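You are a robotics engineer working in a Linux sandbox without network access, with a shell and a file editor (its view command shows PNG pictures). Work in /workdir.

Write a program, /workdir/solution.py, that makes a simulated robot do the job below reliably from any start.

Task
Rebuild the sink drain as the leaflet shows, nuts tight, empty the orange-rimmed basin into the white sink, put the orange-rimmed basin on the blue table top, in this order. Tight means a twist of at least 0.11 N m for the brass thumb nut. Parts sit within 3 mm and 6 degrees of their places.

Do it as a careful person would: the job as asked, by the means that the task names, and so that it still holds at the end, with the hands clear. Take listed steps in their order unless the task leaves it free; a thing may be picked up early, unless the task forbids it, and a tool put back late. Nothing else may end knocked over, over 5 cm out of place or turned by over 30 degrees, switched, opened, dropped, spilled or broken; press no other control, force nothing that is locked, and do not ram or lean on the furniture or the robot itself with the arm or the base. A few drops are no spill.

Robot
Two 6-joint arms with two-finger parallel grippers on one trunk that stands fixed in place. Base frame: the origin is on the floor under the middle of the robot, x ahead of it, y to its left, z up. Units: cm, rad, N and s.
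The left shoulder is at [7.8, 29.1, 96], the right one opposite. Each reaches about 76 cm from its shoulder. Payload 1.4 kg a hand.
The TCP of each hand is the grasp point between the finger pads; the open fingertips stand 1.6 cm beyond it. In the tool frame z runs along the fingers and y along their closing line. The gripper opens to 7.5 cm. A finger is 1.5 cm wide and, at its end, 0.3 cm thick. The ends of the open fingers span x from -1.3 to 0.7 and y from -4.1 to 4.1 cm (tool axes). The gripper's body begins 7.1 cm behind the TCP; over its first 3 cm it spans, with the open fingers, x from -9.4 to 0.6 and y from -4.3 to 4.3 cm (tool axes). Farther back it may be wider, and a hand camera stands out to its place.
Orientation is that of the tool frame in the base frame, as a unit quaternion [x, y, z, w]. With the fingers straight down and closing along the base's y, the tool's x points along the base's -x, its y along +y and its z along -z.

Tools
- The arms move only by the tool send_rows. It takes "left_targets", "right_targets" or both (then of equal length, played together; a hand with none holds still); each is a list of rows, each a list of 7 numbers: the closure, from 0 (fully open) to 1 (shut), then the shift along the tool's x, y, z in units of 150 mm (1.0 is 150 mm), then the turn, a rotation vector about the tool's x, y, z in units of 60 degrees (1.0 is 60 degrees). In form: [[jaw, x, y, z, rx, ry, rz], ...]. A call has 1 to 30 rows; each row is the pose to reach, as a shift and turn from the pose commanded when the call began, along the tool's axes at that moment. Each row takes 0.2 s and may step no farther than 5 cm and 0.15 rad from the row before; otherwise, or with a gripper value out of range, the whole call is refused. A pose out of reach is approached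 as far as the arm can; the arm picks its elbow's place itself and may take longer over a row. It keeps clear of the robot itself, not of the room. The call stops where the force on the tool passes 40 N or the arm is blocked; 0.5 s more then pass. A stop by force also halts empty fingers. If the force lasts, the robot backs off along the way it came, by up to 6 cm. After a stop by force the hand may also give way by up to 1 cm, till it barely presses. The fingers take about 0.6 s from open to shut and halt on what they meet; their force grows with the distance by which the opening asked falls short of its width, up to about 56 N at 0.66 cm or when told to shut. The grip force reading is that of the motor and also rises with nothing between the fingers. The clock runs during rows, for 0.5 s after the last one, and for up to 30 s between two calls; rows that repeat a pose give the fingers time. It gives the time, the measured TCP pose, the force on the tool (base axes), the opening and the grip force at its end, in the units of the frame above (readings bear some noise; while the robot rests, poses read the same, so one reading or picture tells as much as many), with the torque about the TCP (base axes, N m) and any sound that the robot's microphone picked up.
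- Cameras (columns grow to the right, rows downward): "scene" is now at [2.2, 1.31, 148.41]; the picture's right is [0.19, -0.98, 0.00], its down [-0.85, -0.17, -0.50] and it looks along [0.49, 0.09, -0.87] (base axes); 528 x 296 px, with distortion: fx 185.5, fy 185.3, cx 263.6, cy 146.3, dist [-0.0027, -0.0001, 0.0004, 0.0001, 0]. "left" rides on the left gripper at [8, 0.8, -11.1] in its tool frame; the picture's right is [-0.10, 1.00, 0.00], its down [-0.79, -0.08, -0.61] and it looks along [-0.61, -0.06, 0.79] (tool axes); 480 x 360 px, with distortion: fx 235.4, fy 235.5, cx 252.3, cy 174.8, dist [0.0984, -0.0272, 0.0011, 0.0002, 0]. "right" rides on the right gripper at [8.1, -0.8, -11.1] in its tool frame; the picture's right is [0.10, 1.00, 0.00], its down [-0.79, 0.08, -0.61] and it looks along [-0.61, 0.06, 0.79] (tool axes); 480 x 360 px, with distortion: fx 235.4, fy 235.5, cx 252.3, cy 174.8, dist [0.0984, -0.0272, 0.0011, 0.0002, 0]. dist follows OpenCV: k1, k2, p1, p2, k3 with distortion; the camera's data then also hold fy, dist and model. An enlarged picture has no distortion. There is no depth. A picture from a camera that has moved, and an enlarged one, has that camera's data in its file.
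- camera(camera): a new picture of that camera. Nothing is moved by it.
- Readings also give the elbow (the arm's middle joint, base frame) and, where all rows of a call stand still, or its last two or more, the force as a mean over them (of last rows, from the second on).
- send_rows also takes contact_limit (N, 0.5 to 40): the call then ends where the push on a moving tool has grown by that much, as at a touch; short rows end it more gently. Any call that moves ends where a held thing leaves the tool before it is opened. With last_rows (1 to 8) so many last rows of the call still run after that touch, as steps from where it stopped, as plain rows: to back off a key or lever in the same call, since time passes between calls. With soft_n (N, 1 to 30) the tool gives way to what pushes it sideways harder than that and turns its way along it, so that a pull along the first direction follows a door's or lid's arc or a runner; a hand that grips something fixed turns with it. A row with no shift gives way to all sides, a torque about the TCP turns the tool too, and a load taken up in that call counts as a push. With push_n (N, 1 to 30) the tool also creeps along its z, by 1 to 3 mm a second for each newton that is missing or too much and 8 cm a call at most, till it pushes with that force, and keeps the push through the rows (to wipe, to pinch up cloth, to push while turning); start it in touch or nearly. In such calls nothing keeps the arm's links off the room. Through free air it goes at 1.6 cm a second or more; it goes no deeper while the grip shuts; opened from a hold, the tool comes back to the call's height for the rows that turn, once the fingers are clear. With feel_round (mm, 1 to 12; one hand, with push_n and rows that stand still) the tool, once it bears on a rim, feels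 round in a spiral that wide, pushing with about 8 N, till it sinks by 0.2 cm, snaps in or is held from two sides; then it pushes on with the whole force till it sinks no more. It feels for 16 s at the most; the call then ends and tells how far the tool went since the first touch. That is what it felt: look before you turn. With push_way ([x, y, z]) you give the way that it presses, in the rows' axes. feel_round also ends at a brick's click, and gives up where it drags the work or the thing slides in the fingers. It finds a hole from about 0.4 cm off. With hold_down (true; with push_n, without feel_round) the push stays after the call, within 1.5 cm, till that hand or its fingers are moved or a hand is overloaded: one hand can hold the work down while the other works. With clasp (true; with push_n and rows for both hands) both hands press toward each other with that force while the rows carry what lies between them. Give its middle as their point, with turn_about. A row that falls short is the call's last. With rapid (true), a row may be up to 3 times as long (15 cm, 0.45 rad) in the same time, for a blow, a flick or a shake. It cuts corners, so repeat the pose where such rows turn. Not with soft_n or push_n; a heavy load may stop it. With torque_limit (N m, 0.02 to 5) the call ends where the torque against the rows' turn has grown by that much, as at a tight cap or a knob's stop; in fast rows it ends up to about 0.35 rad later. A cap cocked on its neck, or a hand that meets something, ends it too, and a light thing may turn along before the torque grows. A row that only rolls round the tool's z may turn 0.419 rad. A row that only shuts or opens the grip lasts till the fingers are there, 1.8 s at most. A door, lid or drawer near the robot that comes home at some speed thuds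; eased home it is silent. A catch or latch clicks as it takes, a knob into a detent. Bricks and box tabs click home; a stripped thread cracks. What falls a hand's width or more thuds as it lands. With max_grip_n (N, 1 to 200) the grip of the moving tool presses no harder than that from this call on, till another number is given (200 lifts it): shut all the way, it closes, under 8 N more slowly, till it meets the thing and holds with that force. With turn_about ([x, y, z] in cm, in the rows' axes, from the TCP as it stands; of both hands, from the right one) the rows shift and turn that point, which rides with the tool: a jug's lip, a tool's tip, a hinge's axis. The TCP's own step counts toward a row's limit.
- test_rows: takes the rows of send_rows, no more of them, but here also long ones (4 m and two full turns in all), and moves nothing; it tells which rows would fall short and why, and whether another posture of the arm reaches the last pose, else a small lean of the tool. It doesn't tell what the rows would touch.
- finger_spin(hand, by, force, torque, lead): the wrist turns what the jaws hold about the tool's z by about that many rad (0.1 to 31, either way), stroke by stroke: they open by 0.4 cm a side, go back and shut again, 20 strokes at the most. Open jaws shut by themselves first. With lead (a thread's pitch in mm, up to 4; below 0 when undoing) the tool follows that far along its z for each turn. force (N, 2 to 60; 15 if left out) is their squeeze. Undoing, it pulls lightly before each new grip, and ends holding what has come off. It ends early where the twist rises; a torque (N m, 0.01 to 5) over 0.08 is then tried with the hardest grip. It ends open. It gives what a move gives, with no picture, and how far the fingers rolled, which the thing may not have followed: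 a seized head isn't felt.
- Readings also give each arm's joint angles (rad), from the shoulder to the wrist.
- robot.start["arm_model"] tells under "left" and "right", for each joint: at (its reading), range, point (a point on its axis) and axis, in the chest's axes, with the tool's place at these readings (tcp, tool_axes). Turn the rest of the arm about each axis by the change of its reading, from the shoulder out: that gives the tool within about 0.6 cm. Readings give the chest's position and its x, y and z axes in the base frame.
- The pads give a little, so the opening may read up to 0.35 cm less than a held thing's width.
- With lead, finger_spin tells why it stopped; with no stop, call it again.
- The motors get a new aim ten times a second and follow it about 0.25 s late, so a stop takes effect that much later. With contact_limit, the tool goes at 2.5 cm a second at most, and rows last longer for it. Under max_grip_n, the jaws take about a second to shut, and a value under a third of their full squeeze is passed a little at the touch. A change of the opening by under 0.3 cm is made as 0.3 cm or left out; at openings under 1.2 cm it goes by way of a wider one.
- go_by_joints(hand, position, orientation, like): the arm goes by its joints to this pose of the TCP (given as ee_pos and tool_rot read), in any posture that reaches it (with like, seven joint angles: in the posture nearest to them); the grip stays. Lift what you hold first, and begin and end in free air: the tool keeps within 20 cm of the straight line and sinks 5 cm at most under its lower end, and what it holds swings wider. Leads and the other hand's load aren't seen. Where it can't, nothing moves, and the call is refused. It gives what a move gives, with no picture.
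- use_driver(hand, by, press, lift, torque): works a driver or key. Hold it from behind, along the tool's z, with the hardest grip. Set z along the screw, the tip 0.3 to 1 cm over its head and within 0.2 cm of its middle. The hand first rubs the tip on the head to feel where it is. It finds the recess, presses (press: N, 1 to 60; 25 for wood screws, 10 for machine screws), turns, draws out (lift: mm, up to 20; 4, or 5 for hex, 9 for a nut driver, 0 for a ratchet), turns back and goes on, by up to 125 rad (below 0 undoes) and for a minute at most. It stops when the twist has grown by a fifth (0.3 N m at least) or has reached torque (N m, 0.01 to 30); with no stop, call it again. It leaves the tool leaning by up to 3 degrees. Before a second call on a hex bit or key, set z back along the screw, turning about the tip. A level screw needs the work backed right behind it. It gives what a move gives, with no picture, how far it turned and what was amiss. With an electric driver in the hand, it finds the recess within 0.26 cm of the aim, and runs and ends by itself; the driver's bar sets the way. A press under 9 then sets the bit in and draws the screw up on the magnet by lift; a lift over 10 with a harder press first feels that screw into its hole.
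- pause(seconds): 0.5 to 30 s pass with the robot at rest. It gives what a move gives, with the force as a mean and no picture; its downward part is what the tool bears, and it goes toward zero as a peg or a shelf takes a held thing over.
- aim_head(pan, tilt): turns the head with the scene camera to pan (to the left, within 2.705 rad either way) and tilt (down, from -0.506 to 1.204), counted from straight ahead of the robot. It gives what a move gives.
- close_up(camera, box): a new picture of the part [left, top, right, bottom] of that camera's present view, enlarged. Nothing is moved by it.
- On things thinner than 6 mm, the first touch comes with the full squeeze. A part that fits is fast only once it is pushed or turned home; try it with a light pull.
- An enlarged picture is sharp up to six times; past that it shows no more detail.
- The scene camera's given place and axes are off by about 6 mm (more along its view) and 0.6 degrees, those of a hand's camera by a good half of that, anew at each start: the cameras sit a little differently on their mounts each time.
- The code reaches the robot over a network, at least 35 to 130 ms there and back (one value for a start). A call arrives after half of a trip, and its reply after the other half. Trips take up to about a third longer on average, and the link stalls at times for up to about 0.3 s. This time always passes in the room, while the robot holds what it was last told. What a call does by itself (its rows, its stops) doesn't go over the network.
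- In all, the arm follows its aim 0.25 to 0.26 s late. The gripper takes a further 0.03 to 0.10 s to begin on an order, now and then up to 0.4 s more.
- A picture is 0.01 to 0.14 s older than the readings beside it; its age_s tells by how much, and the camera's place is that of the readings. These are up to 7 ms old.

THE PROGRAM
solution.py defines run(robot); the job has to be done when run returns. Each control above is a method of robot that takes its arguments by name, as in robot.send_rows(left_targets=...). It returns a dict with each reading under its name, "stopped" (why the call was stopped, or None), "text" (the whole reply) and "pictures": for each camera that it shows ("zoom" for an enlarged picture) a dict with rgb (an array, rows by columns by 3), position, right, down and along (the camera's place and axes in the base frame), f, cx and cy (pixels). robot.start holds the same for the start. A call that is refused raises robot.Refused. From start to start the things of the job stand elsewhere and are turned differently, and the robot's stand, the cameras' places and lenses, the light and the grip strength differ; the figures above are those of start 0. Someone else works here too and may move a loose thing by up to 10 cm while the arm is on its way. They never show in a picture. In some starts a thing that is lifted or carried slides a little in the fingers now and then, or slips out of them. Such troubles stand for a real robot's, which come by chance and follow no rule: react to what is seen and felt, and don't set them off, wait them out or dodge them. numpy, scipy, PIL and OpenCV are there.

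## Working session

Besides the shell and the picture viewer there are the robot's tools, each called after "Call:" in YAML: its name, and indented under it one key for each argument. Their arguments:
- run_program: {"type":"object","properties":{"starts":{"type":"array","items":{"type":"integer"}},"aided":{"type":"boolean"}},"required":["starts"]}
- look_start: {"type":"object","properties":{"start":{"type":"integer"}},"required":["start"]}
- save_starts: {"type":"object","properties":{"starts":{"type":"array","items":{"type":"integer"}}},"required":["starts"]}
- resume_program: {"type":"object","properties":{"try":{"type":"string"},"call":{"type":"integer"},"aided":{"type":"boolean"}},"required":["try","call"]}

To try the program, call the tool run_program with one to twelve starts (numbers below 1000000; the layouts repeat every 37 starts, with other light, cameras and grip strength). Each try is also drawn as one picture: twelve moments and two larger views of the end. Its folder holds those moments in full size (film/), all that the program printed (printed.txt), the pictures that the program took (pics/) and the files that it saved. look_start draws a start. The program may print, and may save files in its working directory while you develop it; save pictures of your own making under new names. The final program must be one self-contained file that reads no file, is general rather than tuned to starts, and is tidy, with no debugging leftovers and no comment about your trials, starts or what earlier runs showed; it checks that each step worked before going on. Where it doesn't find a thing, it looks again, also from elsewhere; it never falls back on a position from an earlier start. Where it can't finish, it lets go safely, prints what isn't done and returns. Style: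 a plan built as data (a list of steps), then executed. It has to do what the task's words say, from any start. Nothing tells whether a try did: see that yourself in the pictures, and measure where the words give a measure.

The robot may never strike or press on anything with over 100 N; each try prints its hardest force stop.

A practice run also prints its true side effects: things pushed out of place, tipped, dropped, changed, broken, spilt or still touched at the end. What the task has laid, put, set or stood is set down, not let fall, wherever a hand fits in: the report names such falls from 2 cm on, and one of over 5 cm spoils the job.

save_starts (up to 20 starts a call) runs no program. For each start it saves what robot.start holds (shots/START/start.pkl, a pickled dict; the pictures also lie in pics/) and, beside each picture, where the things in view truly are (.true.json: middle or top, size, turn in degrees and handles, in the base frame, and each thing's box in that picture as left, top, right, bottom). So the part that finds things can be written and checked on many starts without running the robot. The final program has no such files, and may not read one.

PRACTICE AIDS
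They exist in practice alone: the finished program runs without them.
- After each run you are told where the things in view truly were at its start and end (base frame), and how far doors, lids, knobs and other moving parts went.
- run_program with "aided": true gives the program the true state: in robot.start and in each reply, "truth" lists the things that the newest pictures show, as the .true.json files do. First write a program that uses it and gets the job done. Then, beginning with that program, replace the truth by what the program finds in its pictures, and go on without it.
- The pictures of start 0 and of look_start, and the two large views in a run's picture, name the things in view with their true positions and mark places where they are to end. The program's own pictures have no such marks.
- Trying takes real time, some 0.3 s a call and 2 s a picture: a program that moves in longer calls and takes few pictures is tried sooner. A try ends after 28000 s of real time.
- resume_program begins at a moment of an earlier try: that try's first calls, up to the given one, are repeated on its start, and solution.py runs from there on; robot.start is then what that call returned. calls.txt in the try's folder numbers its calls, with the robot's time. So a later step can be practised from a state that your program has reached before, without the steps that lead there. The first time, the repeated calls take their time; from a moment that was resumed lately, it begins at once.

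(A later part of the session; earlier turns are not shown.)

```bash
cd /workdir/dev && cat src/e_parts.py
```

```text
# ------------------------------------------------------------------ choosing grips

LEANS = np.r_[-0.35, -0.25, -0.15, np.arange(-0.05, 0.71, 0.05)]
TURNS = np.arange(-1.6, 1.61, 0.2)      # of the hand's heading, from the line of the arm
NEVER = 1000.0


def strain(site, hand, kind, pose, foot):
    """How awkward it is to have the hand at this pose on a part; NEVER if it cannot be there."""
    room = hand.room(pose)
    if room > 0.02:
        room = min(room, hand.room(pose.shifted(UP * (PARTS[kind].height + 2.5))))
    if room <= 0.02:
        return NEVER
    clear = site.clearance(pose, max(PARTS[kind].free_gap, PARTS[kind].grip_gap), but=foot)
    if clear < -0.1:
        return NEVER
    sight = foot + np.linspace(0.15, 0.8, 8)[:, None] * (pose(hand.mount.p) - foot)
    turned = wrap(heading_of(pose) - hand.bearing(foot))
    return float(1.5 * ramp(room, 0.25, 0.02) ** 2 + 2.0 * ramp(clear, 2.0, -0.1) ** 2 + 0.15 * turned ** 2
                 + 0.6 * ramp(site.off_parts(sight, but=foot), 1.5, -0.5))


def holding(held, foot, heading):
    """The hand's pose that has a held part upright at a place."""
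    R = swing(FINGERS_DOWN @ held.axis, UP) @ FINGERS_DOWN
    R = rot_z(heading - heading_of(Pose(R=R))) @ R
    return Pose(foot - R @ held.p, R)


def headings_at(hand, kind, held, foot, keyed):
    """The headings that a part may be set down with; the grate's holes must meet the studs."""
    if not (keyed and kind == "grate"):
        return hand.bearing(foot) + TURNS
    turned = wrap(np.pi / 2 - (holding(held, foot, 0.0) @ held).yaw - hand.bearing(foot), np.pi)
    return hand.bearing(foot) + np.array([turned, turned - np.copysign(np.pi, turned)])


def way_in(site, hand, kind, held, target):
    """The best way to put a part in as it is held: its strain, the heading, and the height to let go at."""
    part, best = PARTS[kind], (NEVER, 0.0, 0.0)
    gap = part.grip_gap - 0.45 if part.hollow else 2.4 if kind == "ball" else part.free_gap
    level = holding(held, target, hand.bearing(target))
    drop = next((d for d in np.arange(0.1, part.drop + 0.01, 0.1)
                 if site.bore_clearance(level.shifted(UP * (part.seat + d)), gap)[0] > -0.05), None)
    if drop is None:
        return best
    drop = max(drop, 3.0) if kind == "ball" else drop
    for heading in headings_at(hand, kind, held, target, True):
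        pose = holding(held, target + UP * (part.seat + drop), heading)
        cost = strain(site, hand, kind, pose, target) + 0.3 * drop
        if cost < best[0] and hand.room(pose.shifted(UP * (3.5 - part.seat - drop))) > 0.02:
            cost += 0.0 if kind == "nut" else 3.0 * ramp(site.bore_clearance(pose, gap)[1], 0.6, -0.2)
            best = min(best, (cost, heading, part.seat + drop))
    return best


def ball_holds(held):
    """A ball is the same at any lean of the fingers."""
    centre = held(BALL_RADIUS * UP)
    return [Pose(centre, hand_axes(0.0, lean).T) @ Pose(-BALL_RADIUS * UP) for lean in LEANS[4:]]


def best_grip(site, hand, kind, place, target=None):
    """The best grip on a part, with which it can be put in if a target is given: its strain, heading and lean."""
    best = (NEVER, 0.0, 0.0)
    for lean in sorted(LEANS, key=lambda lean: abs(lean - 0.35)):
        awkward, onward = 4.0 * (lean - 0.35) ** 2, None
        for heading in hand.bearing(place.p) + TURNS:
            pose = place.with_yaw(0.0) @ grip_pose(kind, heading, lean)
            cost = awkward + strain(site, hand, kind, pose, place.p)
            if cost < best[0] and target is not None and kind != "ball":
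                if onward is None or kind == "grate":
                    onward = way_in(site, hand, kind, pose.inverse() @ place, target)[0]
                cost += onward
            best = min(best, (cost, heading, lean))
    return best


def best_hand(site, kind, place, target=None):
    """The hand that grips a part best, and that grip; None if neither can."""
    grips = [(best_grip(site, hand, kind, place, target), hand) for hand in site.hands.values()]
    grip, hand = min(grips, key=lambda choice: choice[0][0])
    return (hand, grip) if grip[0] < NEVER else None


# ------------------------------------------------------------------ taking a part

def sight_part(hand, kind, place, spread):
    """The pose of a part that stands near a place, from the hand's camera; None if it is not there."""
    part = PARTS[kind]
    view = hand.look(drum(place.p, part.radius + 0.5 + 3 * spread, part.height))
    guess = place
    if spread > 0.5:
        places = grid(place.p[:2] - 10, place.p[:2] + 10, place.p[2], 0.2)
        foot, score = best_patch(places, patch_scores(view, kind, places) * (level_distance(places, place.p) < 3.5))
        guess = Pose(foot, place.R) if score > 0.4 else place
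    found = next((one for one in (fit(view, kind, guess, min(spread, 0.5), tilt) for tilt in (0.03, 0.2)) if one.good()), None)
    if found is None:
        return None
    if kind != "grate":
        return found.pose
    holes = find_holes(view, found.pose)
    return None if holes is None else found.pose.with_yaw(holes)


def sight_held(hand, view):
    """Bring up to date how the part sits in the hand.  True if the picture shows it."""
    still, slid = (fit(view, hand.load, view.tool @ hand.held, spread, 1e-3 if hand.load == "ball" else tilt)
                   for spread, tilt in ((0.08, 0.012), (0.5, 0.15)))
    found = slid if slid.support > still.support + 0.15 else still
    if found.good(0.4):
        holes = find_holes(view, found.pose, found.pose.yaw) if hand.load == "grate" else None
        hand.held = view.tool.inverse() @ (found.pose if holes is None else found.pose.with_yaw(holes))
    return found.good(0.4)


def across(hand, point):
    """The direction in which the arm's first joint moves a point."""
    return rot_z(hand.bearing(point))[:, 1]


def come_over(site, kind, index, target):
    """Choose a hand and a grip, and bring that hand over a loose part.  Gives them and the part's pose."""
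    part, place = PARTS[kind], Pose(site.loose[index][1])
    for _ in range(3):
        choice = best_hand(site, kind, place, target) or best_hand(site, kind, place)
        if choice is None:
            raise Trouble("no hand can grip the %s" % kind)
        hand, (_, heading, lean) = choice
        hand.ask_gap(part.free_gap)
        pose = place.with_yaw(0.0) @ grip_pose(kind, heading, lean)
        site.travel(hand, site.raised(hand, pose.shifted(across(hand, place.p)), place.p[2] + part.height + 3.2))
        seen = sight_part(hand, kind, place, 1.0)
        if seen is None:
            raise Trouble("the %s is not where it was seen" % kind)
        site.loose[index] = (kind, seen.p)
        pose = seen.with_yaw(0.0) @ grip_pose(kind, heading, lean)
        cost = strain(site, hand, kind, pose, seen.p)
        if kind == "grate" and abs(wrap(seen.yaw - place.yaw, np.pi)) > 0.1 or cost >= NEVER:
            place = Pose(seen.p, rot_z(seen.yaw))
            continue
        return hand, heading, lean, seen
    raise Trouble("no grip on the %s was found" % kind)


def take(site, kind, index, target):
    """Grip a loose part and lift it.  Gives the hand that has it."""
    part = PARTS[kind]
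    hand, heading, lean, place = come_over(site, kind, index, target)

    def grip():
        level = Pose(place.p) if place.tilt < 0.08 else place.with_yaw(0.0)
        return level @ grip_pose(kind, heading, lean)

    top = part.height - part.ends
    for height, slant in ((2.2, 0.6), (1.4, 0.35), (0.8, 0.15), (0.3, 0.0)):
        hand.creep(grip().shifted(UP * (top + height) + slant * across(hand, place.p)))
        if height == 0.8:
            place = sight_part(hand, kind, place, 0.3)
            if place is None:
                raise Trouble("the %s is not where it was seen" % kind)
    for height in np.linspace(top + 0.3, 0.0, int(top / 0.8) + 2)[1:]:
        miss = hand.creep(grip().shifted(UP * height), gain=(0.5, 0.5, 0.3))
    if miss[2] < -0.4:
        raise Trouble("the fingers did not get down to the %s" % kind)
    hand.load, hand.held = kind, hand.pose().inverse() @ place
    hand.held.p[1] = -0.5 * part.height * hand.held.axis[1]
    hand.set_gap(part.grip_gap, max_grip_n=200)
    if not hand.holds():
        raise Trouble("the fingers missed the %s" % kind)
    del site.loose[index]
    hand.move(hand.goal.shifted(UP * 1.5), 4.0, rest=1)
    if not hand.holds():
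        raise Trouble("the %s slipped out of the fingers" % kind)
    sight_held(hand, hand.look(drum(place.p + 1.5 * UP, part.radius + 1.2, part.height)))
    return hand


def let_go(site, hand, height):
    """Free the part and draw the fingers up to a height."""
    kind, hand.load = hand.load, None
    if kind == "ball":
        for gap in (1.95, 2.35):
            hand.set_gap(gap)
    if kind is not None:
        hand.set_gap(1.2 if kind == "ball" and hand.goal(TIP)[2] < FLOOR_Z else PARTS[kind].free_gap)
    site.rise(hand, height)


def set_aside(site, hand, target=None):
    """Stand the held part on the sink's floor, where it can be gripped anew for putting it in."""
    kind, part = hand.load, PARTS[hand.load]
    choices = []
    for angle in np.radians([180, 150, 210, 120, 240, 90, 270, 65]):
        foot = site.drain + (FLANGE_RADIUS + 1.6 + part.radius) * rot_z(angle)[:, 0]
        body = drum(foot, part.radius, part.height)
        if min(site.off_furniture(body), site.off_parts(body) - 1.5) > 1.0:
            cost, heading = min((strain(site, hand, kind, holding(hand.held, foot, h), foot), h)
                                for h in headings_at(hand, kind, hand.held, foot, False))
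            if cost < NEVER:
                yaw = (holding(hand.held, foot, heading) @ hand.held).yaw
                onward = best_hand(site, kind, Pose(foot, rot_z(yaw)), target) if target is not None else None
                choices.append((cost + (20.0 if onward is None else onward[1][0]), heading, foot))
    if not choices:
        raise Trouble("there is no place to set the %s down" % kind)
    _, heading, foot = min(choices, key=lambda choice: choice[0])
    site.travel(hand, holding(hand.held, foot + 2.2 * UP + 0.6 * across(hand, foot), heading))
    sight_held(hand, hand.look(drum(foot + 2.2 * UP, part.radius + 1.8, part.height)))
    for height, slant, gain in ((1.4, 0.3, 0.5), (0.7, 0.1, 0.5), (0.25, 0.0, 0.3), (-0.15, 0.0, 0.0)):
        hand.creep(holding(hand.held, foot + height * UP + slant * across(hand, foot), heading), hand.held.p, gain)
    let_go(site, hand, FLOOR_Z + part.height + 3.0)
    site.loose.append((kind, foot))


# ------------------------------------------------------------------ putting a part in

def sight_drain(site, hand, view, drain):
    """Where the drain is for this picture, the arm's small errors being different in each posture."""
    solids = [] if hand.load is None else [
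        drum_solid(view.tool @ hand.held, PARTS[hand.load].radius + 0.1, PARTS[hand.load].height * (hand.load != "grate") + 0.4)]
    found = fit(view, "flange", Pose(drain), 0.3, 0.01, lambda points: ~hidden_by(solids, view.camera.p, points))
    return found.pose.p if found.good(0.5, 0.3) and norm(found.pose.p - site.drain) < 1.2 else drain


def feel_in(hand, pose_at, height):
    """Circle with a light push, wider and wider, till the part sinks below the height it is caught at."""
    for radius in (0.25, 0.4, 0.55, 0.7):
        hand.follow([pose_at(height - 0.45).shifted(radius * out) for out in circle(1.0, n=10)[list(range(10)) + [0]]], 3.0)
        if not hand.holds():
            break
        if hand.pose()(hand.held.p)[2] < pose_at(height)(hand.held.p)[2] - 0.3:
            return True
    return False


def lower_in(site, hand, offset, heading, last):
    """Bring the held part over its place and down to a height."""
    kind, part, drain = hand.load, PARTS[hand.load], site.drain

    def pose_at(height, slant=0.0):
        turned = min(headings_at(hand, kind, hand.held, drain, True), key=lambda h: abs(h - heading))
        foot = drain + offset + height * UP + slant * across(hand, drain)
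        return holding(hand.held, foot, turned if kind == "grate" else heading)

    start, seen = max(part.entry, STUD_TOP - 0.6), False
    site.travel(hand, pose_at(start + 3.0, 1.0))
    for height, slant in ((2.3, 0.75), (1.7, 0.55), (1.2, 0.35), (0.8, 0.18), (0.45, 0.0)):
        hand.creep(pose_at(start + height, slant), hand.held.p)
        if height in (1.7, 0.8):
            view = hand.look(np.vstack([drum(drain, 6.0, 0.0), drum(drain + offset + UP * (start + height), part.radius, part.height)]))
            seen |= sight_held(hand, view)
            drain = sight_drain(site, hand, view, drain)
    if not seen:
        raise Trouble("the %s is not seen in the fingers" % kind)
    height, felt = start + 0.45, 0
    while height > last + 0.01:
        height = max(last, height - (0.5 if height > part.entry + 0.1 else 1.0))
        miss = hand.creep(pose_at(height), hand.held.p, (0.5, 0.5, 0.0))
        if not hand.holds():
            raise Trouble("the %s slipped out of the fingers" % kind)
        if miss[2] < -0.45:
            felt, caught = felt + 1, height - miss[2]
            if caught < last + 0.6 and kind != "nut":
                break
            if felt > 2 or not feel_in(hand, pose_at, caught):
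                site.rise(hand, hand.goal(TIP)[2] + start + 2.0 - height)
                raise Trouble("the %s does not go in" % kind)
            height = caught - 0.3
    if kind == "ball":
        for gain in (0.6, 0.6, 0.0):
            hand.creep(pose_at(height), hand.held.p, (gain, gain, 0.0))


def in_sight(drain, steps, eye, points):
    """Which points the drain's steps do not hide."""
    seen = np.ones(len(points), bool)
    for radius, z in steps:
        share = (drain[2] + z - points[:, 2:]) / (eye[2] - points[:, 2:])
        seen &= (share[:, 0] <= 0) | (level_distance(points + share * (eye - points), drain) < radius - 0.05)
    return seen


def ball_in_cup(view, drain):
    """How far the ball lies from the drain's axis, by where the picture has its orange disc; None if nowhere."""
    middle = drain + (PARTS["ball"].seat + BALL_RADIUS) * UP
    places = grid(middle[:2] - 0.9, middle[:2] + 0.9, middle[2], 0.04).reshape(-1, 1, 3)
    out = BALL_RADIUS * circle(1.0, n=36) @ swing(UP, unit(view.camera.p - middle)).T
    seen = in_sight(drain, BORE + [CUP_MOUTH], view.camera.p, (places + out).reshape(-1, 3)).reshape(len(places), -1)
    inner, outer = (ramp(hue(view.colours(view.pixels(places + share * out)))[0], -0.3, 0.5) for share in (0.82, 1.07))
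    scores = ((inner - outer) * seen).sum(1) / np.maximum(seen.sum(1), 18)
    weights = np.clip(scores - 0.9 * scores.max(), 0, None)
    return weights @ places[:, 0] / weights.sum() - middle if scores.max() > 0.28 else None


def sight_in_drain(site, hand, kind, offset):
    """A part's pose from its seat, if the hand's camera shows it in or on the drain; else None."""
    part = PARTS[kind]
    view = hand.look(drum(site.drain, 7.0, 1.5))
    drain = sight_drain(site, hand, view, site.drain)
    seat = drain + offset + part.seat * UP

    def fitted(foot, spread, tilt):
        return fit(view, kind, Pose(foot), spread, tilt, lambda points: in_sight(drain, BORE, view.camera.p, points))

    if kind == "ball":
        off = ball_in_cup(view, drain)
        if off is not None:
            return Pose(off)
    else:
        found = fitted(seat, 0.2, 0.04)
        if found.good(0.6, 0.15):
            return found.pose.shifted(-seat)
    places = grid(drain[:2] - 13, drain[:2] + 13, FLOOR_Z, 0.2)
    allowed = (level_distance(places, drain) < 7.5) & (level_distance(places, drain - offset) > 2.0)
    guesses = [seat + height * UP for height in np.linspace(0.6, part.entry - part.seat + 0.3, 3)]
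    guesses.append(best_patch(places, patch_scores(view, kind, places) * allowed)[0])
    found = max((fitted(foot, 0.6, 0.25) for foot in guesses), key=lambda one: one.support * (one.seen > 0.3))
    return found.pose.shifted(-seat) if found.good() else None


def is_seated(kind, off):
    """Whether a pose from a part's seat is as near as a picture can tell."""
    return (off is not None and off.tilt < 0.09 and abs(off.p[2] - 0.2) < 0.45
            and level_distance(off.p, 0.0) < (1.0 if kind == "ball" else 0.5))


def look_into_drain(site, hand, kind, offset):
    """A part's pose from its seat, seen from another side too if need be; None if it is not there."""
    seat, off = site.drain + offset + PARTS[kind].seat * UP, None
    if kind == "ball":
        return sight_in_drain(site, site.go_above(seat), kind, offset)
    for way in ((0.0, 1.0, 23.0), (0.6, 0.95, 23.0)):
        if not is_seated(kind, off) and site.go_to_see(hand, seat, *way):
            off = sight_in_drain(site, hand, kind, offset) or off
    return off


def fetch(site, kind, target):
    """Take the loose part of a kind that is nearest to the drain.  Gives the hand that has it."""
    if not any(other == kind for other, _ in site.loose):
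        site.search(kind)
    choices = [(level_distance(foot, site.drain), k) for k, (other, foot) in enumerate(site.loose) if other == kind]
    if not choices:
        raise Trouble("the %s was not found" % kind)
    return take(site, kind, min(choices)[1], target)


def seat_held(site, hand, offset, regrip):
    """Put the held part in and check how it sits, or set it aside for another grip."""
    kind, target = hand.load, site.drain + offset
    holds = ball_holds(hand.held) if kind == "ball" else [hand.held]
    (cost, heading, last), held = min(((way_in(site, hand, kind, h, target), h) for h in holds), key=lambda way: way[0])
    if cost >= NEVER or regrip:
        set_aside(site, hand, target)
        raise Trouble("the %s needs another grip" % kind)
    hand.held = held
    lower_in(site, hand, offset, heading, last)
    let_go(site, hand, FLOOR_Z + 6.0)
    if not is_seated(kind, (look_into_drain if kind == "ball" else sight_in_drain)(site, hand, kind, offset)):
        raise Trouble("the %s is not seated" % kind)


def put_in(site, kind, stud=None):
    """Fetch a part and seat it in the drain, a nut on one of the studs."""
    offset = np.zeros(3) if stud is None else STUDS[stud]
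    hand, tries, failures = site.hands["left"], 0, []
    while len(failures) < 7:
        try:
            if not hand.holds():
                site.survey()
                off = look_into_drain(site, hand, kind, offset) if failures and site.misses(kind) else None
                if is_seated(kind, off):
                    return site.fitted.append(kind)
                if off is not None:
                    site.loose.append((kind, site.drain + offset + PARTS[kind].seat * UP + off.p))
                hand, tries = fetch(site, kind, site.drain + offset), 0
            tries += 1
            seat_held(site, hand, offset, tries > 2)
            return site.fitted.append(kind)
        except Trouble as trouble:
            failures.append(trouble)
            for one in site.hands.values():
                if one.holds():
                    hand = one
                else:
                    let_go(site, one, one.goal(TIP)[2] + 2.0 * (one.goal(TIP)[2] < 82))
    raise failures[-1]


# ------------------------------------------------------------------ centring the ball

def on_ball(drain, heading, aside, height=0.0):
    """The shut fingers' pose on the ball's top, swung about the bore's mouth so that their ends move aside."""
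    top = PARTS["ball"].seat + 2 * BALL_RADIUS + 0.11
    pose = Pose(drain + top * UP + 0.1 * rot_z(heading)[:, 0], hand_axes(heading, 0.35)) @ Pose(-TIP)
    return pose.turned(turn(np.cross(aside, UP) / -top), drain).shifted(height * UP)


def roll_ball(site, off):
    """Roll the ball to the cup's middle under the fingers' ends, which must go twice as far."""
    drain, way = site.drain, -unit(off)
    begin, end = -way * min(norm(off), 0.55), way * min(max(norm(off), 2 * norm(off) - 0.55), 0.6)

    def cost(hand, heading):
        return (max(strain(site, hand, "ball", on_ball(drain, heading, aside, height), drain)
                    for aside, height in ((begin, 0.0), (end, 0.0), (begin, 5.0)))
                + 3.0 * ramp(site.bore_clearance(on_ball(drain, heading, begin), 0.0)[1], 0.6, -0.2)
                + 0.01 * norm(hand.goal.p - drain))

    hand, heading = min(((hand, heading) for hand in site.hands.values() for heading in hand.bearing(drain) + TURNS),
                        key=lambda choice: cost(*choice))
    if cost(hand, heading) >= NEVER:
        raise Trouble("no hand reaches the ball in the cup")
    hand.ask_gap(0.0)
    site.travel(hand, on_ball(drain, heading, begin, 7.6).shifted(0.8 * across(hand, drain)))
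    for height, slant in ((6.8, 0.55), (6.0, 0.35), (5.0, 0.15), (4.0, 0), (3.0, 0), (2.0, 0), (1.2, 0), (0.6, 0)):
        hand.creep(on_ball(drain, heading, begin, height).shifted(slant * across(hand, drain)))
        if height == 6.0:
            drain = sight_drain(site, hand, hand.look(drum(drain, 6.0, 1.5)), drain)
    for aside in np.linspace(begin, end, 4):
        hand.creep(on_ball(drain, heading, aside, -0.4), gain=(0.5, 0.5, 0.0))
    hand.move(on_ball(drain, heading, end, 1.5), 6.0)
    site.rise(hand, FLOOR_Z + 4.0)


def centre_ball(site):
    """The ball rolls about in the cup as it lands: see where it lies, and roll it to the middle."""
    for tries_left in range(5, -1, -1):
        off = look_into_drain(site, None, "ball", np.zeros(3))
        if not is_seated("ball", off):
            raise Trouble("the ball is not seen in the cup")
        if norm(off.p) < (0.2 if tries_left > 1 else 0.27):
            return
        if tries_left:
            roll_ball(site, off.p)
    print("The ball lies in the cup, but %.0f mm off its middle." % (10 * norm(off.p)))


# ------------------------------------------------------------------ tightening a nut

PITCH = 0.08
NUT_GRIP = 26.0         # N; the fingers then slip on the nut long before its thread can strip
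NUT_TORQUE = 0.2        # N m


def on_nut(foot, heading, lean):
    return grip_pose("nut", heading, lean).shifted(foot)


def best_stroke(site, foot):
    """The hand, lean and headings of the widest clockwise stroke about a stud."""
    best = (0.0,)
    for hand in site.hands.values():
        for lean in (0.3, 0.22, 0.38, 0.14, 0.46):
            run = []
            for heading in hand.bearing(foot) + np.arange(1.4, -1.41, -0.1):
                pose = on_nut(foot, heading, lean)
                free = hand.room(pose) > 0.08 and site.clearance(pose, 3.2) > 1.2
                run = run + [heading] if free else []
                merit = 0.1 * len(run) - 2 * abs(lean - 0.3) + 0.3 * (hand.name == "left")
                if len(run) > 5 and merit > best[0]:
                    best = (merit, hand, lean, run)
    if len(best) == 1:
        raise Trouble("no hand can turn the nut")
    return best[1:]


def tighten(site, stud):
    """Run a nut down its stud, stroke by stroke, till it twice resists the given torque."""
    part, drain = PARTS["nut"], site.drain
    hand, lean, headings = best_stroke(site, drain + STUDS[stud] - 0.3 * UP)
    middle, turned, stops = len(headings) // 2, 0.0, 0

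    def pose_at(heading, height=0.0, slant=0.0):
        sunk = min(0.5, PITCH * turned / (2 * np.pi))
        return on_nut(drain + STUDS[stud] + UP * (part.seat - sunk + height) + slant * across(hand, drain), heading, lean)

    hand.ask_gap(part.free_gap)
    site.travel(hand, pose_at(headings[middle], 3.4, 0.8))
    for height, slant in ((2.5, 0.5), (1.8, 0.25), (1.2, 0.1), (0.6, 0.0), (0.0, 0.0)):
        hand.creep(pose_at(headings[middle], height, slant))
        if height == 1.8:
            drain = sight_drain(site, hand, hand.look(drum(drain, 6.0, 1.5)), drain)
    while stops < 2:
        if turned > 2 * np.pi * 12:
            raise Trouble("the nut does not get tight")
        hand.ask_gap(part.free_gap)
        back = [h for h in headings if h > heading_of(hand.goal)][::-1]
        hand.follow([hand.goal] + [pose_at(h) for h in back or headings[:1]], 12.0)
        hand.creep(pose_at(headings[0]))
        hand.ask_gap(0.0)
        whole = hand.follow([pose_at(h) for h in headings], 12.0, max_grip_n=NUT_GRIP, torque_limit=NUT_TORQUE)
        if not 1.3 < hand.gap < 2.0:
            raise Trouble("the nut is not between the fingers")
        turned += headings[0] - heading_of(hand.pose())
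        stops = 0 if whole else stops + 1
    hand.set_gap(part.free_gap, max_grip_n=200)
    site.rise(hand, FLOOR_Z + 6.0)
```

```bash
cd /workdir/dev && cat src/c_hand.py src/g_plan.py
```

```text
# ------------------------------------------------------------------ an arm with its hand and camera

class Hand:
    """Moves one arm in true coordinates, and learns how these differ from its readings."""

    # joint zeros, shift of the whole arm, give under weight, camera's shift and turn
    SPREAD = np.r_[0.03, 0.03, 0.03, 0.06, 0.06, 0.08, [2.0] * 3, 0.002, 0.003, 0.01, 0.01, [0.4] * 3, [0.006] * 3]

    def __init__(self, link, name):
        self.link, self.name, self.side = link, name, SIDE[name]
        self.errors = np.zeros(len(self.SPREAD))
        self.mount = self.reading().inverse() @ View(link.first["pictures"][name]).read
        self.white = None
        self.sightings = []
        self.tip_in_camera = None
        self.closure = float(np.clip(1 - self.gap / FULL_GAP, 0, 1))
        self.load = self.held = None            # what it holds, and that thing's pose in the tool frame
        self.command = self.aim = self.reading()
        self.goal = self.pose()
        self.lag = np.zeros(3)                  # added to the commanded place, to make up for friction

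    # ---- readings and the model

    def reading(self):
        last = self.link.last
        return Pose(last[self.name + "_ee_pos"], Rotation.from_quat(last[self.name + "_tool_rot"]).as_matrix())

    @property
    def gap(self):
        return float(self.link.last[self.name + "_finger_gap"])

    @property
    def grip_force(self):
        return float(self.link.last[self.name + "_grasp_force"])

    @property
    def force(self):
        return np.array(self.link.last[self.name + "_force"], float)

    def joints(self):
        return np.delete(np.array(self.link.last[self.name + "_joint angles"], float), 2)

    def joints_at(self, reading):
        """Joint angles for a pose near the present one, also where the elbow is nearly straight."""
        q = self.joints()
        for _ in range(4):
            points, axes, pose = chain(self.side, q)
            jacobian = np.vstack([np.cross(axes, pose.p - points).T, 20 * axes.T])
            miss = np.r_[reading.p - pose.p, 20 * turn_of(reading.R @ pose.R.T)]
            q = q + np.linalg.solve(jacobian.T @ jacobian + 0.01 * np.eye(6), jacobian.T @ miss)
        return q

    def joint_errors(self, moments, errors):
        return errors[:6] + np.r_[0, errors[9:13] * moments[1:5], 0]

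    def true_pose(self, q, errors=None, moments=None):
        errors = self.errors if errors is None else errors
        moments = weight_moments(self.side, q) if moments is None else moments
        return forward(self.side, q + self.joint_errors(moments, errors)).shifted(errors[6:9])

    def true_mount(self, errors=None):
        errors = self.errors if errors is None else errors
        return Pose(self.mount.p + errors[13:16], turn(errors[16:19]) @ self.mount.R)

    def pose(self):
        return self.true_pose(self.joints_at(self.reading()))

    def joints_for(self, pose):
        q = inverse(self.side, pose.shifted(-self.errors[6:9]))
        return None if q is None else q - self.joint_errors(weight_moments(self.side, q), self.errors)

    def room(self, pose):
        """Above 0 where the arm can take the pose; about 0.3 is ample."""
        q = self.joints_for(pose)
        room = joint_room(q)
        if room < -0.1 or level_distance(pose.p, arm_root(self.side)) > 38:
            return room
        return min(room, (body_clearance(self.side, forward(self.side, q)) - 0.5) / 10)

    def bearing(self, point):
        """The heading from the arm's root to a point."""
        return float(np.arctan2(point[1] - 30.0 * self.side, point[0] - 6.0))

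    # ---- pictures and calibration

    def look(self, around=None, zoom=4.0):
        """A picture of the hand's camera; enlarged round some points, if given."""
        if around is None:
            view = View(self.link.picture(self.name), self.white)
        else:
            whole = View(self.link.first["pictures"][self.name])
            whole.camera = self.pose() @ self.true_mount()
            view = View(self.link.picture(self.name, whole.box_round(around, zoom)), self.white)
        view.joints = self.joints_at(view.read @ self.mount.inverse())
        view.solids = hand_solids(round(self.gap, 1))
        self.place(view)
        return view

    def place(self, view):
        view.tool = self.true_pose(view.joints)
        view.camera = view.tool @ self.true_mount()

    def find_tips(self):
        """Measure where the fingers' ends are for the camera, from two openings.  True if these agree."""
        seen = []
        for gap in (2.0, FULL_GAP):
            self.set_gap(gap, rows=3)
            view = self.look(self.pose()([[0.7, y, z] for y in (-4.8, 4.8) for z in (3.5, -1.0)]))
            for which in (-1, 1):
                end = finger_corner(view, which, self.gap)
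                if end is None:
                    return False
                seen.append((which, self.gap, (end - view.middle) / view.focal))

        def misses(x):
            ends = np.array([x[:3] + self.mount.R.T @ [0.7, which * (gap / 2 + x[3]), 0.0]
                             for which, gap, _ in seen])
            slant = np.array([[0, which * gap / 2 * x[4]] for which, gap, _ in seen])
            return np.r_[(ends[:, :2] + slant - ends[:, 2:] * [ray for *_, ray in seen]).ravel(), (x[3] - 0.3) * 0.1]

        found = least_squares(misses, np.r_[self.mount.inverse()(TIP), 0.3, 0.0])
        if np.abs(found.fun).max() > 0.04 or norm(self.mount(found.x[:3]) - TIP) > 1.6:
            return False
        self.tip_in_camera = found.x[:3]
        return True

    def note(self, view, drain, studs):
        """Keep a sighting of the drain, with the direction of its studs if they were seen."""
        unmodelled = np.diag([0.12, 0.12, 0.12, 0.006, 0.006]) ** 2
        covariance = np.linalg.inv(drain.weight / 4 + np.diag([1e-3, 1e-3, 1e-3, 1.0, 1.0])) + unmodelled
        whiten = np.diag([0.0] * 5 + [0.0 if studs is None else 100.0])
        whiten[:5, :5] = np.linalg.inv(np.linalg.cholesky(covariance))
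        seen = view.camera.inverse() @ drain.pose.with_yaw(0.0 if studs is None else studs - np.pi / 2)
        self.sightings.append((view.joints, weight_moments(self.side, view.joints), seen, whiten))

    def calibrate(self, drain):
        """Fit the arm's errors to all sightings so far."""
        home = inverse(self.side, Pose([35.0, 15.0 * self.side, 85.0], FINGERS_DOWN))
        home_moments, home_place = weight_moments(self.side, home), forward(self.side, home).p

        def misses(x):
            errors = x * self.SPREAD
            mount = self.true_mount(errors)
            out = [x, (self.true_pose(home, errors, home_moments).p - home_place) / [1.6, 1.6, 0.6]]
            if self.tip_in_camera is not None:
                out.append((mount(self.tip_in_camera) - TIP) / 0.01)
            for q, moments, seen, whiten in self.sightings:
                thing = self.true_pose(q, errors, moments) @ mount @ seen
                out.append(whiten @ np.r_[thing.p - drain, -thing.axis[1], thing.axis[0], thing.yaw])
            return np.concatenate(out)

        self.errors = least_squares(misses, self.errors / self.SPREAD, loss="soft_l1", f_scale=2.0,
                                    max_nfev=15).x * self.SPREAD
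        self.goal = self.pose()

    # ---- moving

    def send(self, readings, **options):
        """Send poses, given as they should read, to the arm.  True if none was cut short."""
        commands = [self.command]
        for self.aim in readings:
            commands += commands[-1].steps_to(self.aim.shifted(self.lag), 4.8, 0.145)
        for first in range(1, len(commands), 30):
            steps = [self.command.inverse() @ command for command in commands[first:first + 30]]
            rows = [[self.closure] + np.r_[step.p / 15, turn_of(step.R) * 3 / np.pi].tolist() for step in steps]
            reply = self.link.call("send_rows", **{self.name + "_targets": rows}, **options)
            if reply["stopped"] or "out of reach" in reply["text"]:
                self.command = self.aim = self.reading()
                self.goal, self.lag = self.pose(), np.zeros(3)
                return False
            self.command = commands[first + len(steps) - 1]
        return True

    def reading_for(self, pose):
        q = self.joints_for(pose)
        if q is None:
            raise Trouble("a pose is out of the %s arm's reach" % self.name)
        return forward(self.side, q)

    def follow(self, poses, speed=12.0, rest=0, **options):
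        """Go through true poses on straight lines, at speed cm/s."""
        readings = [self.aim]
        for pose in poses:
            readings += readings[-1].steps_to(self.reading_for(pose), 0.2 * speed, min(0.13, 0.015 * speed))
        self.goal = poses[-1]
        return self.send(readings[1:] + readings[-1:] * rest, **options)

    def move(self, pose, speed=12.0, rest=0, **options):
        return self.follow([pose], speed, rest, **options)

    def way_to(self, pose):
        """The poses that the hand passes when all joints turn evenly to a pose."""
        start, end = self.joints_at(self.aim), self.joints_for(pose)
        if joint_room(end) < -0.05:
            raise Trouble("a pose is out of the %s arm's reach" % self.name)
        count = int(max(np.abs(end - start).max() / 0.08, norm(pose.p - self.goal.p) / 2.5)) + 1
        return [self.true_pose(start + (end - start) * k / count) for k in range(1, count)] + [pose]

    def creep(self, pose, point=TIP, gain=(0.5, 0.5, 0.5)):
        """A short step to a pose; what a point of the hand then falls short goes into the next command."""
        if not self.move(pose, 2.5):
            raise Trouble("the %s hand was stopped" % self.name)
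        miss = pose(point) - self.pose()(point)
        self.lag += np.clip(miss, -0.6, 0.6) * gain
        return miss

    def ask_gap(self, gap):
        """Give the fingers a new opening with the next move."""
        self.closure = float(np.clip(1 - gap / FULL_GAP, 0, 1))

    def set_gap(self, gap, rows=2, **options):
        self.ask_gap(gap)
        return self.send([self.aim] * rows, **options)

    def holds(self):
        """Whether something keeps the fingers from the opening that was asked for."""
        return self.load is not None and abs(self.gap - FULL_GAP * (1 - self.closure)) > 0.17


class Link:
    """The robot, with its latest readings."""

    def __init__(self, robot):
        self.robot, self.first, self.last = robot, robot.start, robot.start

    def call(self, control, **arguments):
        try:
            reply = getattr(self.robot, control)(**arguments)
        except self.robot.Refused as refusal:
            raise Trouble("%s was refused: %s" % (control, refusal)) from None
        if "left_ee_pos" in reply:
            self.last = reply
        return reply

    def picture(self, camera, box=None):
        if box is None:
            return self.call("camera", camera=camera)["pictures"][camera]
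        return self.call("close_up", camera=camera, box=box)["pictures"]["zoom"]



# ------------------------------------------------------------------ the plan

def clear_hands(site):
    for hand in site.hands.values():
        site.park(hand)


PLAN = [
    ("find the drain", find_drain, ()),
    ("calibrate the right arm", calibrate, ("right",)),
    ("calibrate the left arm", calibrate, ("left",)),
    ("put in the trap cup", put_in, ("cup",)),
    ("put in the float ball", put_in, ("ball",)),
    ("roll the ball to the cup's middle", centre_ball, ()),
    ("put in the seal ring", put_in, ("ring",)),
    ("put in the dip funnel", put_in, ("funnel",)),
    ("put in the hair sieve", put_in, ("sieve",)),
    ("put on the grate", put_in, ("grate",)),
    ("put on the first nut", put_in, ("nut", 0)),
    ("tighten the first nut", tighten, (0,)),
    ("put on the second nut", put_in, ("nut", 1)),
    ("tighten the second nut", tighten, (1,)),
    ("empty the basin into the sink", empty_basin, ()),
    ("put the basin on the table top", put_basin_down, ()),
    ("take the hands away", clear_hands, ()),
]


def give_up(site):
    """Set down whatever is held, and take the hands away."""
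    for hand in site.hands.values():
        try:
            if hand.name == "right":
                set_basin_down(site)
            if hand.holds():
                set_aside(site, hand)
            hand.load = None
            site.park(hand)
        except Trouble as trouble:
            print("The %s hand is not clear: %s." % (hand.name, trouble))


def run(robot):
    site = Site(robot)
    for done, (_, step, arguments) in enumerate(PLAN):
        try:
            step(site, *arguments)
        except Trouble as trouble:
            give_up(site)
            print("Stopped, as %s.  Not done: %s." % (trouble, "; ".join(name for name, *_ in PLAN[done:])))
            return
```

```bash
cd /workdir/dev && cat src/f_basin.py
```

```text
# ------------------------------------------------------------------ the basin

BASIN_SHAPE = np.vstack([circle(BASIN_RADIUS, 10.2, 24), circle(14.5, BASIN_HEIGHT, 24), circle(12.2, 5.0, 24), circle(10.7, 0, 24)])
LIP = np.array([14.0, 0.0, 11.5])
BASIN_WEIGHT, USUAL_WATER = 2.5, 4.2        # N
RIM_DEPTH = 5.8
CARRY_Z = 79.0
POUR_Z = 70.0
BRINK, DRY_TILT, FULL_TILT = 0.7, 1.36, 1.55        # no water runs yet; the last has run; the tilt that is aimed for
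POUR_RATE = 0.1                             # rad/s; faster, the stream is wider than the drain
BEHIND = 3.0                                # how far the stream is thrown from the lip

# the grip's angle from the lip, the lip's direction, and how far past the drain the lip is before the tilt begins
POURS = [(grip, direction, ahead) for grip in np.radians([-150, -142, -135, -127])
         for direction in np.radians(np.arange(-97.5, -40, 7.5)) for ahead in (10.0, 4.0)]


def rim_grip(depth=RIM_DEPTH):
    """The tool's pose astride the rim on the basin's x axis, slanting in under its skirt."""
    along = np.array([-np.sin(0.65), 0.0, -np.cos(0.65)])
    closing = np.array([np.cos(0.65), 0.0, -np.sin(0.65)])
    R = np.c_[np.cross(closing, along), closing, along] @ rot_y(-0.36)
    return Pose(np.array([14.2, 0.0, 10.85]) + depth * along, R) @ Pose(-TIP)


def sags(hand, q, basin, water):
    """How far the joints give under the basin at a pose: for its own weight, and for so much water."""
    points, axes, _ = chain(hand.side, q)
    downhill = -basin.R[2, :2] / max(np.sin(basin.tilt), 1e-6)
    pool = np.r_[downhill * np.interp(basin.tilt, (0, 0.2, 0.4, 1.3), (0, 4.2, 6.1, 10.5)), min(3.3, 0.8 + 3 * basin.tilt)]
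    levers = basin([5.5 * UP, pool])[:, None] - hand.errors[6:9] - points
    moments = 0.01 * (levers[..., 0] * axes[:, 1] - levers[..., 1] * axes[:, 0])
    return moments * JOINT_GIVE * [[BASIN_WEIGHT], [water * ramp(basin.tilt, 1.45, 0.95)]]


def basin_margin(site, hand, basin, held):
    """Above 0 where the arm can hold the basin at a pose, and both keep clear of everything."""
    tool = basin @ held.inverse()
    q = hand.joints_for(tool)
    if joint_room(q) < 0:
        return -1.0
    joints = chain(hand.side, q)[0]
    arm = np.vstack([np.linspace(joints[k], joints[k + 1], 6) for k in (1, 2, 3)])
    shape, body = basin(BASIN_SHAPE), tool(BODY_POINTS)
    command = q - sags(hand, q, basin, USUAL_WATER).sum(0)

    def off_tap(points):
        off = points - site.drain - TAP
        return np.linalg.norm(np.c_[np.minimum(off[:, 0], 0), off[:, 1], off[:, 2] - np.clip(off[:, 2], 0, 5)], axis=1).min()

    def off_other_arm(points):
        return level_distance(points, arm_root(-hand.side)).min() - 6.5

    clear = min(off_tap(shape) - 1.5, off_tap(body) - 1.5, off_tap(arm) - 5.0, site.before_leaflet(shape).min(),
                off_other_arm(shape), off_other_arm(body) - 1.0, off_other_arm(arm) - 5.0,
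                (np.abs(shape) - CHEST).max(1).min(), shape[:, 0].min() - 12.0, body_clearance(hand.side, tool),
                body_clearance(hand.side, forward(hand.side, command)),
                body[:, 2].min() - RIM_Z - 1.5, arm[:, 2].min() - RIM_Z - 6.0,
                np.linalg.norm(shape[:, None] - arm, axis=-1).min() - 5.0)
    return min(joint_room(q), joint_room(command), clear / 15)


def tilted(site, pour, tilt):
    """The basin's pose, its x axis through the grip, that sends the stream into the drain."""
    grip, direction, ahead = pour
    R = rot_z(direction)
    lip = site.drain + R[:, 0] * np.interp(tilt, (0, BRINK, 1.3, FULL_TILT), (ahead, -BEHIND, -BEHIND, -1.0))
    basin = Pose(lip - R @ rot_y(tilt) @ LIP, R @ rot_y(tilt) @ rot_z(grip))
    points = basin(BASIN_SHAPE)
    least = np.maximum(max(POUR_Z, CARRY_Z - 13 * tilt), RIM_Z + 2.5 - 2.0 * np.maximum(0, site.in_sink(points) - 2.0))
    return basin.shifted(UP * (least - points[:, 2]).max())


def between(first, last):
    """Even steps from one pose of the basin to another."""
    return first.steps_to(last, 5.0, 0.25)


def least_margin(site, hand, poses, floor=0.0):
    least, held = 1.0, rim_grip().inverse()
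    for pose in poses:
        least = min(least, basin_margin(site, hand, pose, held))
        if least <= floor:
            break
    return least


def plan_pour(site, hand, foot, tabs):
    """Where to grip the basin and how to tilt it, with the widest margins: the grip's direction and the pour."""
    pours = [(least_margin(site, hand, (tilted(site, pour, tilt) for tilt in (FULL_TILT, 0.0, BRINK, 1.27, 0.98, 0.35))), pour)
             for pour in POURS]
    best = (0.0, None)
    for margin, pour in sorted(pours, key=lambda choice: -choice[0]):
        if margin <= best[0]:
            break
        over_sink = tilted(site, pour, 0.0)
        for yaw in np.arange(-np.pi, np.pi, 0.1):
            place = Pose(foot, rot_z(yaw))
            if abs(wrap(yaw - tabs, np.pi)) > 0.6 and hand.room(place @ rim_grip(-4.0)) > 0.05:
                lifted = place.shifted(UP * (CARRY_Z - TABLE_Z))
                merit = (min(margin, least_margin(site, hand, [place, lifted] + between(lifted, over_sink), best[0]))
                         - 0.01 * abs(wrap(yaw - over_sink.yaw)))
                best = (merit, (yaw, pour)) if merit > best[0] else best
    if best[1] is None:
        raise Trouble("the arm cannot pour from where the basin stands")
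    return best[1]


def basin_in(site, view):
    """The foot of the basin that a picture shows on the table, or None."""
    places = grid(site.drain[:2] - (45, 85), site.drain[:2] + (50, 10), TABLE_Z, 0.5)
    foot, score = best_patch(places, patch_scores(view, "basin", places))
    if score < 0.3:
        return None
    found = fit(view, "basin", fit(view, "basin", Pose(foot), 0.8, 0.02).pose, 0.4, 0.02)
    return found.pose.p if found.good() and found.pose.tilt < 0.1 and abs(found.pose.p[2] - TABLE_Z) < 3.5 else None


def find_basin(site):
    for reach in (0, 15):
        view = site.head_view(site.drain[0] + np.array([-25 - reach, 28 + reach]),
                              site.drain[1] + np.array([-68, -15 + reach]), [TABLE_Z, TABLE_Z + BASIN_HEIGHT])
        foot = basin_in(site, view)
        if foot is not None:
            return np.r_[foot[:2], TABLE_Z]
    raise Trouble("the basin was not found")


def grip_basin(site):
    """Shut the right hand on the basin's rim.  Gives the pour that this grip was chosen for."""
    hand = site.hands["right"]
    foot = find_basin(site)
    hand.ask_gap(5.0)
    site.go_to_see(hand, foot + BASIN_HEIGHT * UP, 0.0, 0.8, 36.0)
    view = hand.look()
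    foot = basin_in(site, view)
    if foot is None:
        raise Trouble("the basin is not where it was seen")
    yaw, pour = plan_pour(site, hand, foot, find_tabs(view, foot))
    place = Pose(foot, rot_z(yaw))
    site.travel(hand, place @ rim_grip(-4.0))
    hand.creep(place @ rim_grip(-3.0))
    found = fit(hand.look(), "basin", place, 0.5, 0.01)
    if not found.good(0.5, 0.1) or norm(found.pose.p - place.p) > 2.5:
        raise Trouble("the basin is not where it was seen")
    place = Pose(found.pose.p, place.R)
    for depth in (-1.5, 0.5, 2.5, 4.3, RIM_DEPTH):
        miss = hand.creep(place @ rim_grip(depth))
    site.basin_way, hand.held = [place], hand.pose().inverse() @ place
    hand.set_gap(0.0, rows=3, max_grip_n=200)
    if norm(miss) > 0.8 or not 1.5 < hand.gap < 3.4:
        raise Trouble("the fingers missed the basin's rim")
    hand.load = "basin"
    return pour


def under_load(site, hand, basin, share=1.0):
    """The command with which the arm, bearing a share of the basin's weight, has it at a pose."""
    q = hand.joints_for(basin @ hand.held.inverse())
    if q is None:
        raise Trouble("the basin is out of the arm's reach")
    return forward(hand.side, q - share * sags(hand, q, basin, site.water).sum(0))


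def carry(site, poses, shares=1.0):
    """Take the basin through poses, one in each row.  True if the arm was not stopped."""
    hand = site.hands["right"]
    done = hand.send([under_load(site, hand, *step) for step in zip(poses, np.broadcast_to(shares, len(poses)))])
    if done:
        hand.goal = poses[-1] @ hand.held.inverse()
    else:
        hand.command = hand.aim = under_load(site, hand, hand.goal @ hand.held)
    return done


def carry_to(site, pose, speed=8.0):
    """Take the basin to a pose on a straight line, in short calls, between which the grip is checked."""
    hand = site.hands["right"]
    for _ in range(3):
        poses = (hand.goal @ hand.held).steps_to(pose, 0.2 * speed, 0.01 * speed)
        if all(hand.holds() and carry(site, poses[first:first + 8]) for first in range(0, len(poses), 8)):
            return
    raise Trouble("the arm was stopped with the basin" if hand.holds() else "the basin slipped out of the fingers")


def weigh(site, hand):
    """Tell from how far the joints give how much water the basin holds."""
    q = hand.joints_at(hand.reading())
    own, each_newton = sags(hand, q, hand.pose() @ hand.held, 1.0)
    site.water = max(0.0, float((q - inverse(hand.side, hand.command) - own) @ each_newton / (each_newton @ each_newton)))


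def sight_basin_held(hand):
    """See by its far rim how the basin has swung in the fingers, and take that into account."""
    view = hand.look()
    pivot = view.tool(-UP)
    found = fit(view, "basin", view.tool @ hand.held, 0.1, (0.03, 0.1),
                lambda points: np.linalg.norm(points - pivot, axis=1) > 19, pivot)
    if found.good(0.3, 0.1):
        hand.held = view.tool.inverse() @ found.pose
    if hand.gap < 1.5 or norm(hand.held.axis - rim_grip().inverse().axis) > 0.25:
        raise Trouble("the basin slid in the fingers")


def pour_out(site, pour):
    """Lift the gripped basin, bring it over the sink, and tilt it evenly till it is empty."""
    hand, place = site.hands["right"], site.basin_way[0]
    carry(site, [place] * 5, np.linspace(0.2, 1.0, 5))
    for height in (2.5, CARRY_Z - TABLE_Z):
        carry_to(site, place.shifted(UP * height), 3.0)
        weigh(site, hand)
        sight_basin_held(hand)
    site.basin_way.append(place.shifted(UP * (CARRY_Z - TABLE_Z)))
    for tilt in (0.0, BRINK / 2, BRINK):
        carry_to(site, tilted(site, pour, tilt))
        site.basin_way.append(tilted(site, pour, tilt))
        sight_basin_held(hand)
    tilts = np.r_[np.arange(BRINK + 0.1, DRY_TILT, 0.2 * POUR_RATE), np.linspace(DRY_TILT, FULL_TILT, 3)]
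    whole = carry(site, [tilted(site, pour, tilt) for tilt in tilts])
    site.link.call("pause", seconds=3.0)
    reached = (hand.pose() @ hand.held).tilt
    site.basin_way += [tilted(site, pour, tilt) for tilt in (1.0, 1.28) if tilt < reached]
    sight_basin_held(hand)
    if not whole or (hand.pose() @ hand.held).tilt < DRY_TILT:
        raise Trouble("the basin was not tilted far enough")
    site.water = 0.0


def set_basin_down(site):
    """Take the basin back the way it came, set it down, and draw the fingers off its rim."""
    hand = site.hands["right"]
    if not site.basin_way:
        return
    if hand.holds():
        while len(site.basin_way) > 1:
            carry_to(site, site.basin_way[-1])
            site.basin_way.pop()
        carry_to(site, site.basin_way[0].shifted(UP * 0.3), 3.0)
        carry(site, site.basin_way * 5, np.linspace(1.0, 0.0, 5))
    hand.load, site.basin_way = None, []
    hand.set_gap(5.0, rows=3)
    hand.move(hand.goal @ rim_grip().inverse() @ rim_grip(-4.0), 5.0)


def empty_basin(site):
    for tries_left in (3, 2, 1, 0):
        try:
            return pour_out(site, grip_basin(site))
        except Trouble:
            if not tries_left:
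                raise
            set_basin_down(site)


def put_basin_down(site):
    """Set the basin down where it stood, and check that it stands there."""
    set_basin_down(site)
    foot = find_basin(site)
    if abs(foot[1] - site.drain[1]) > TABLE_SIDE - 5 or site.in_sink(foot) > -8:
        raise Trouble("the basin does not stand on the table top")
```

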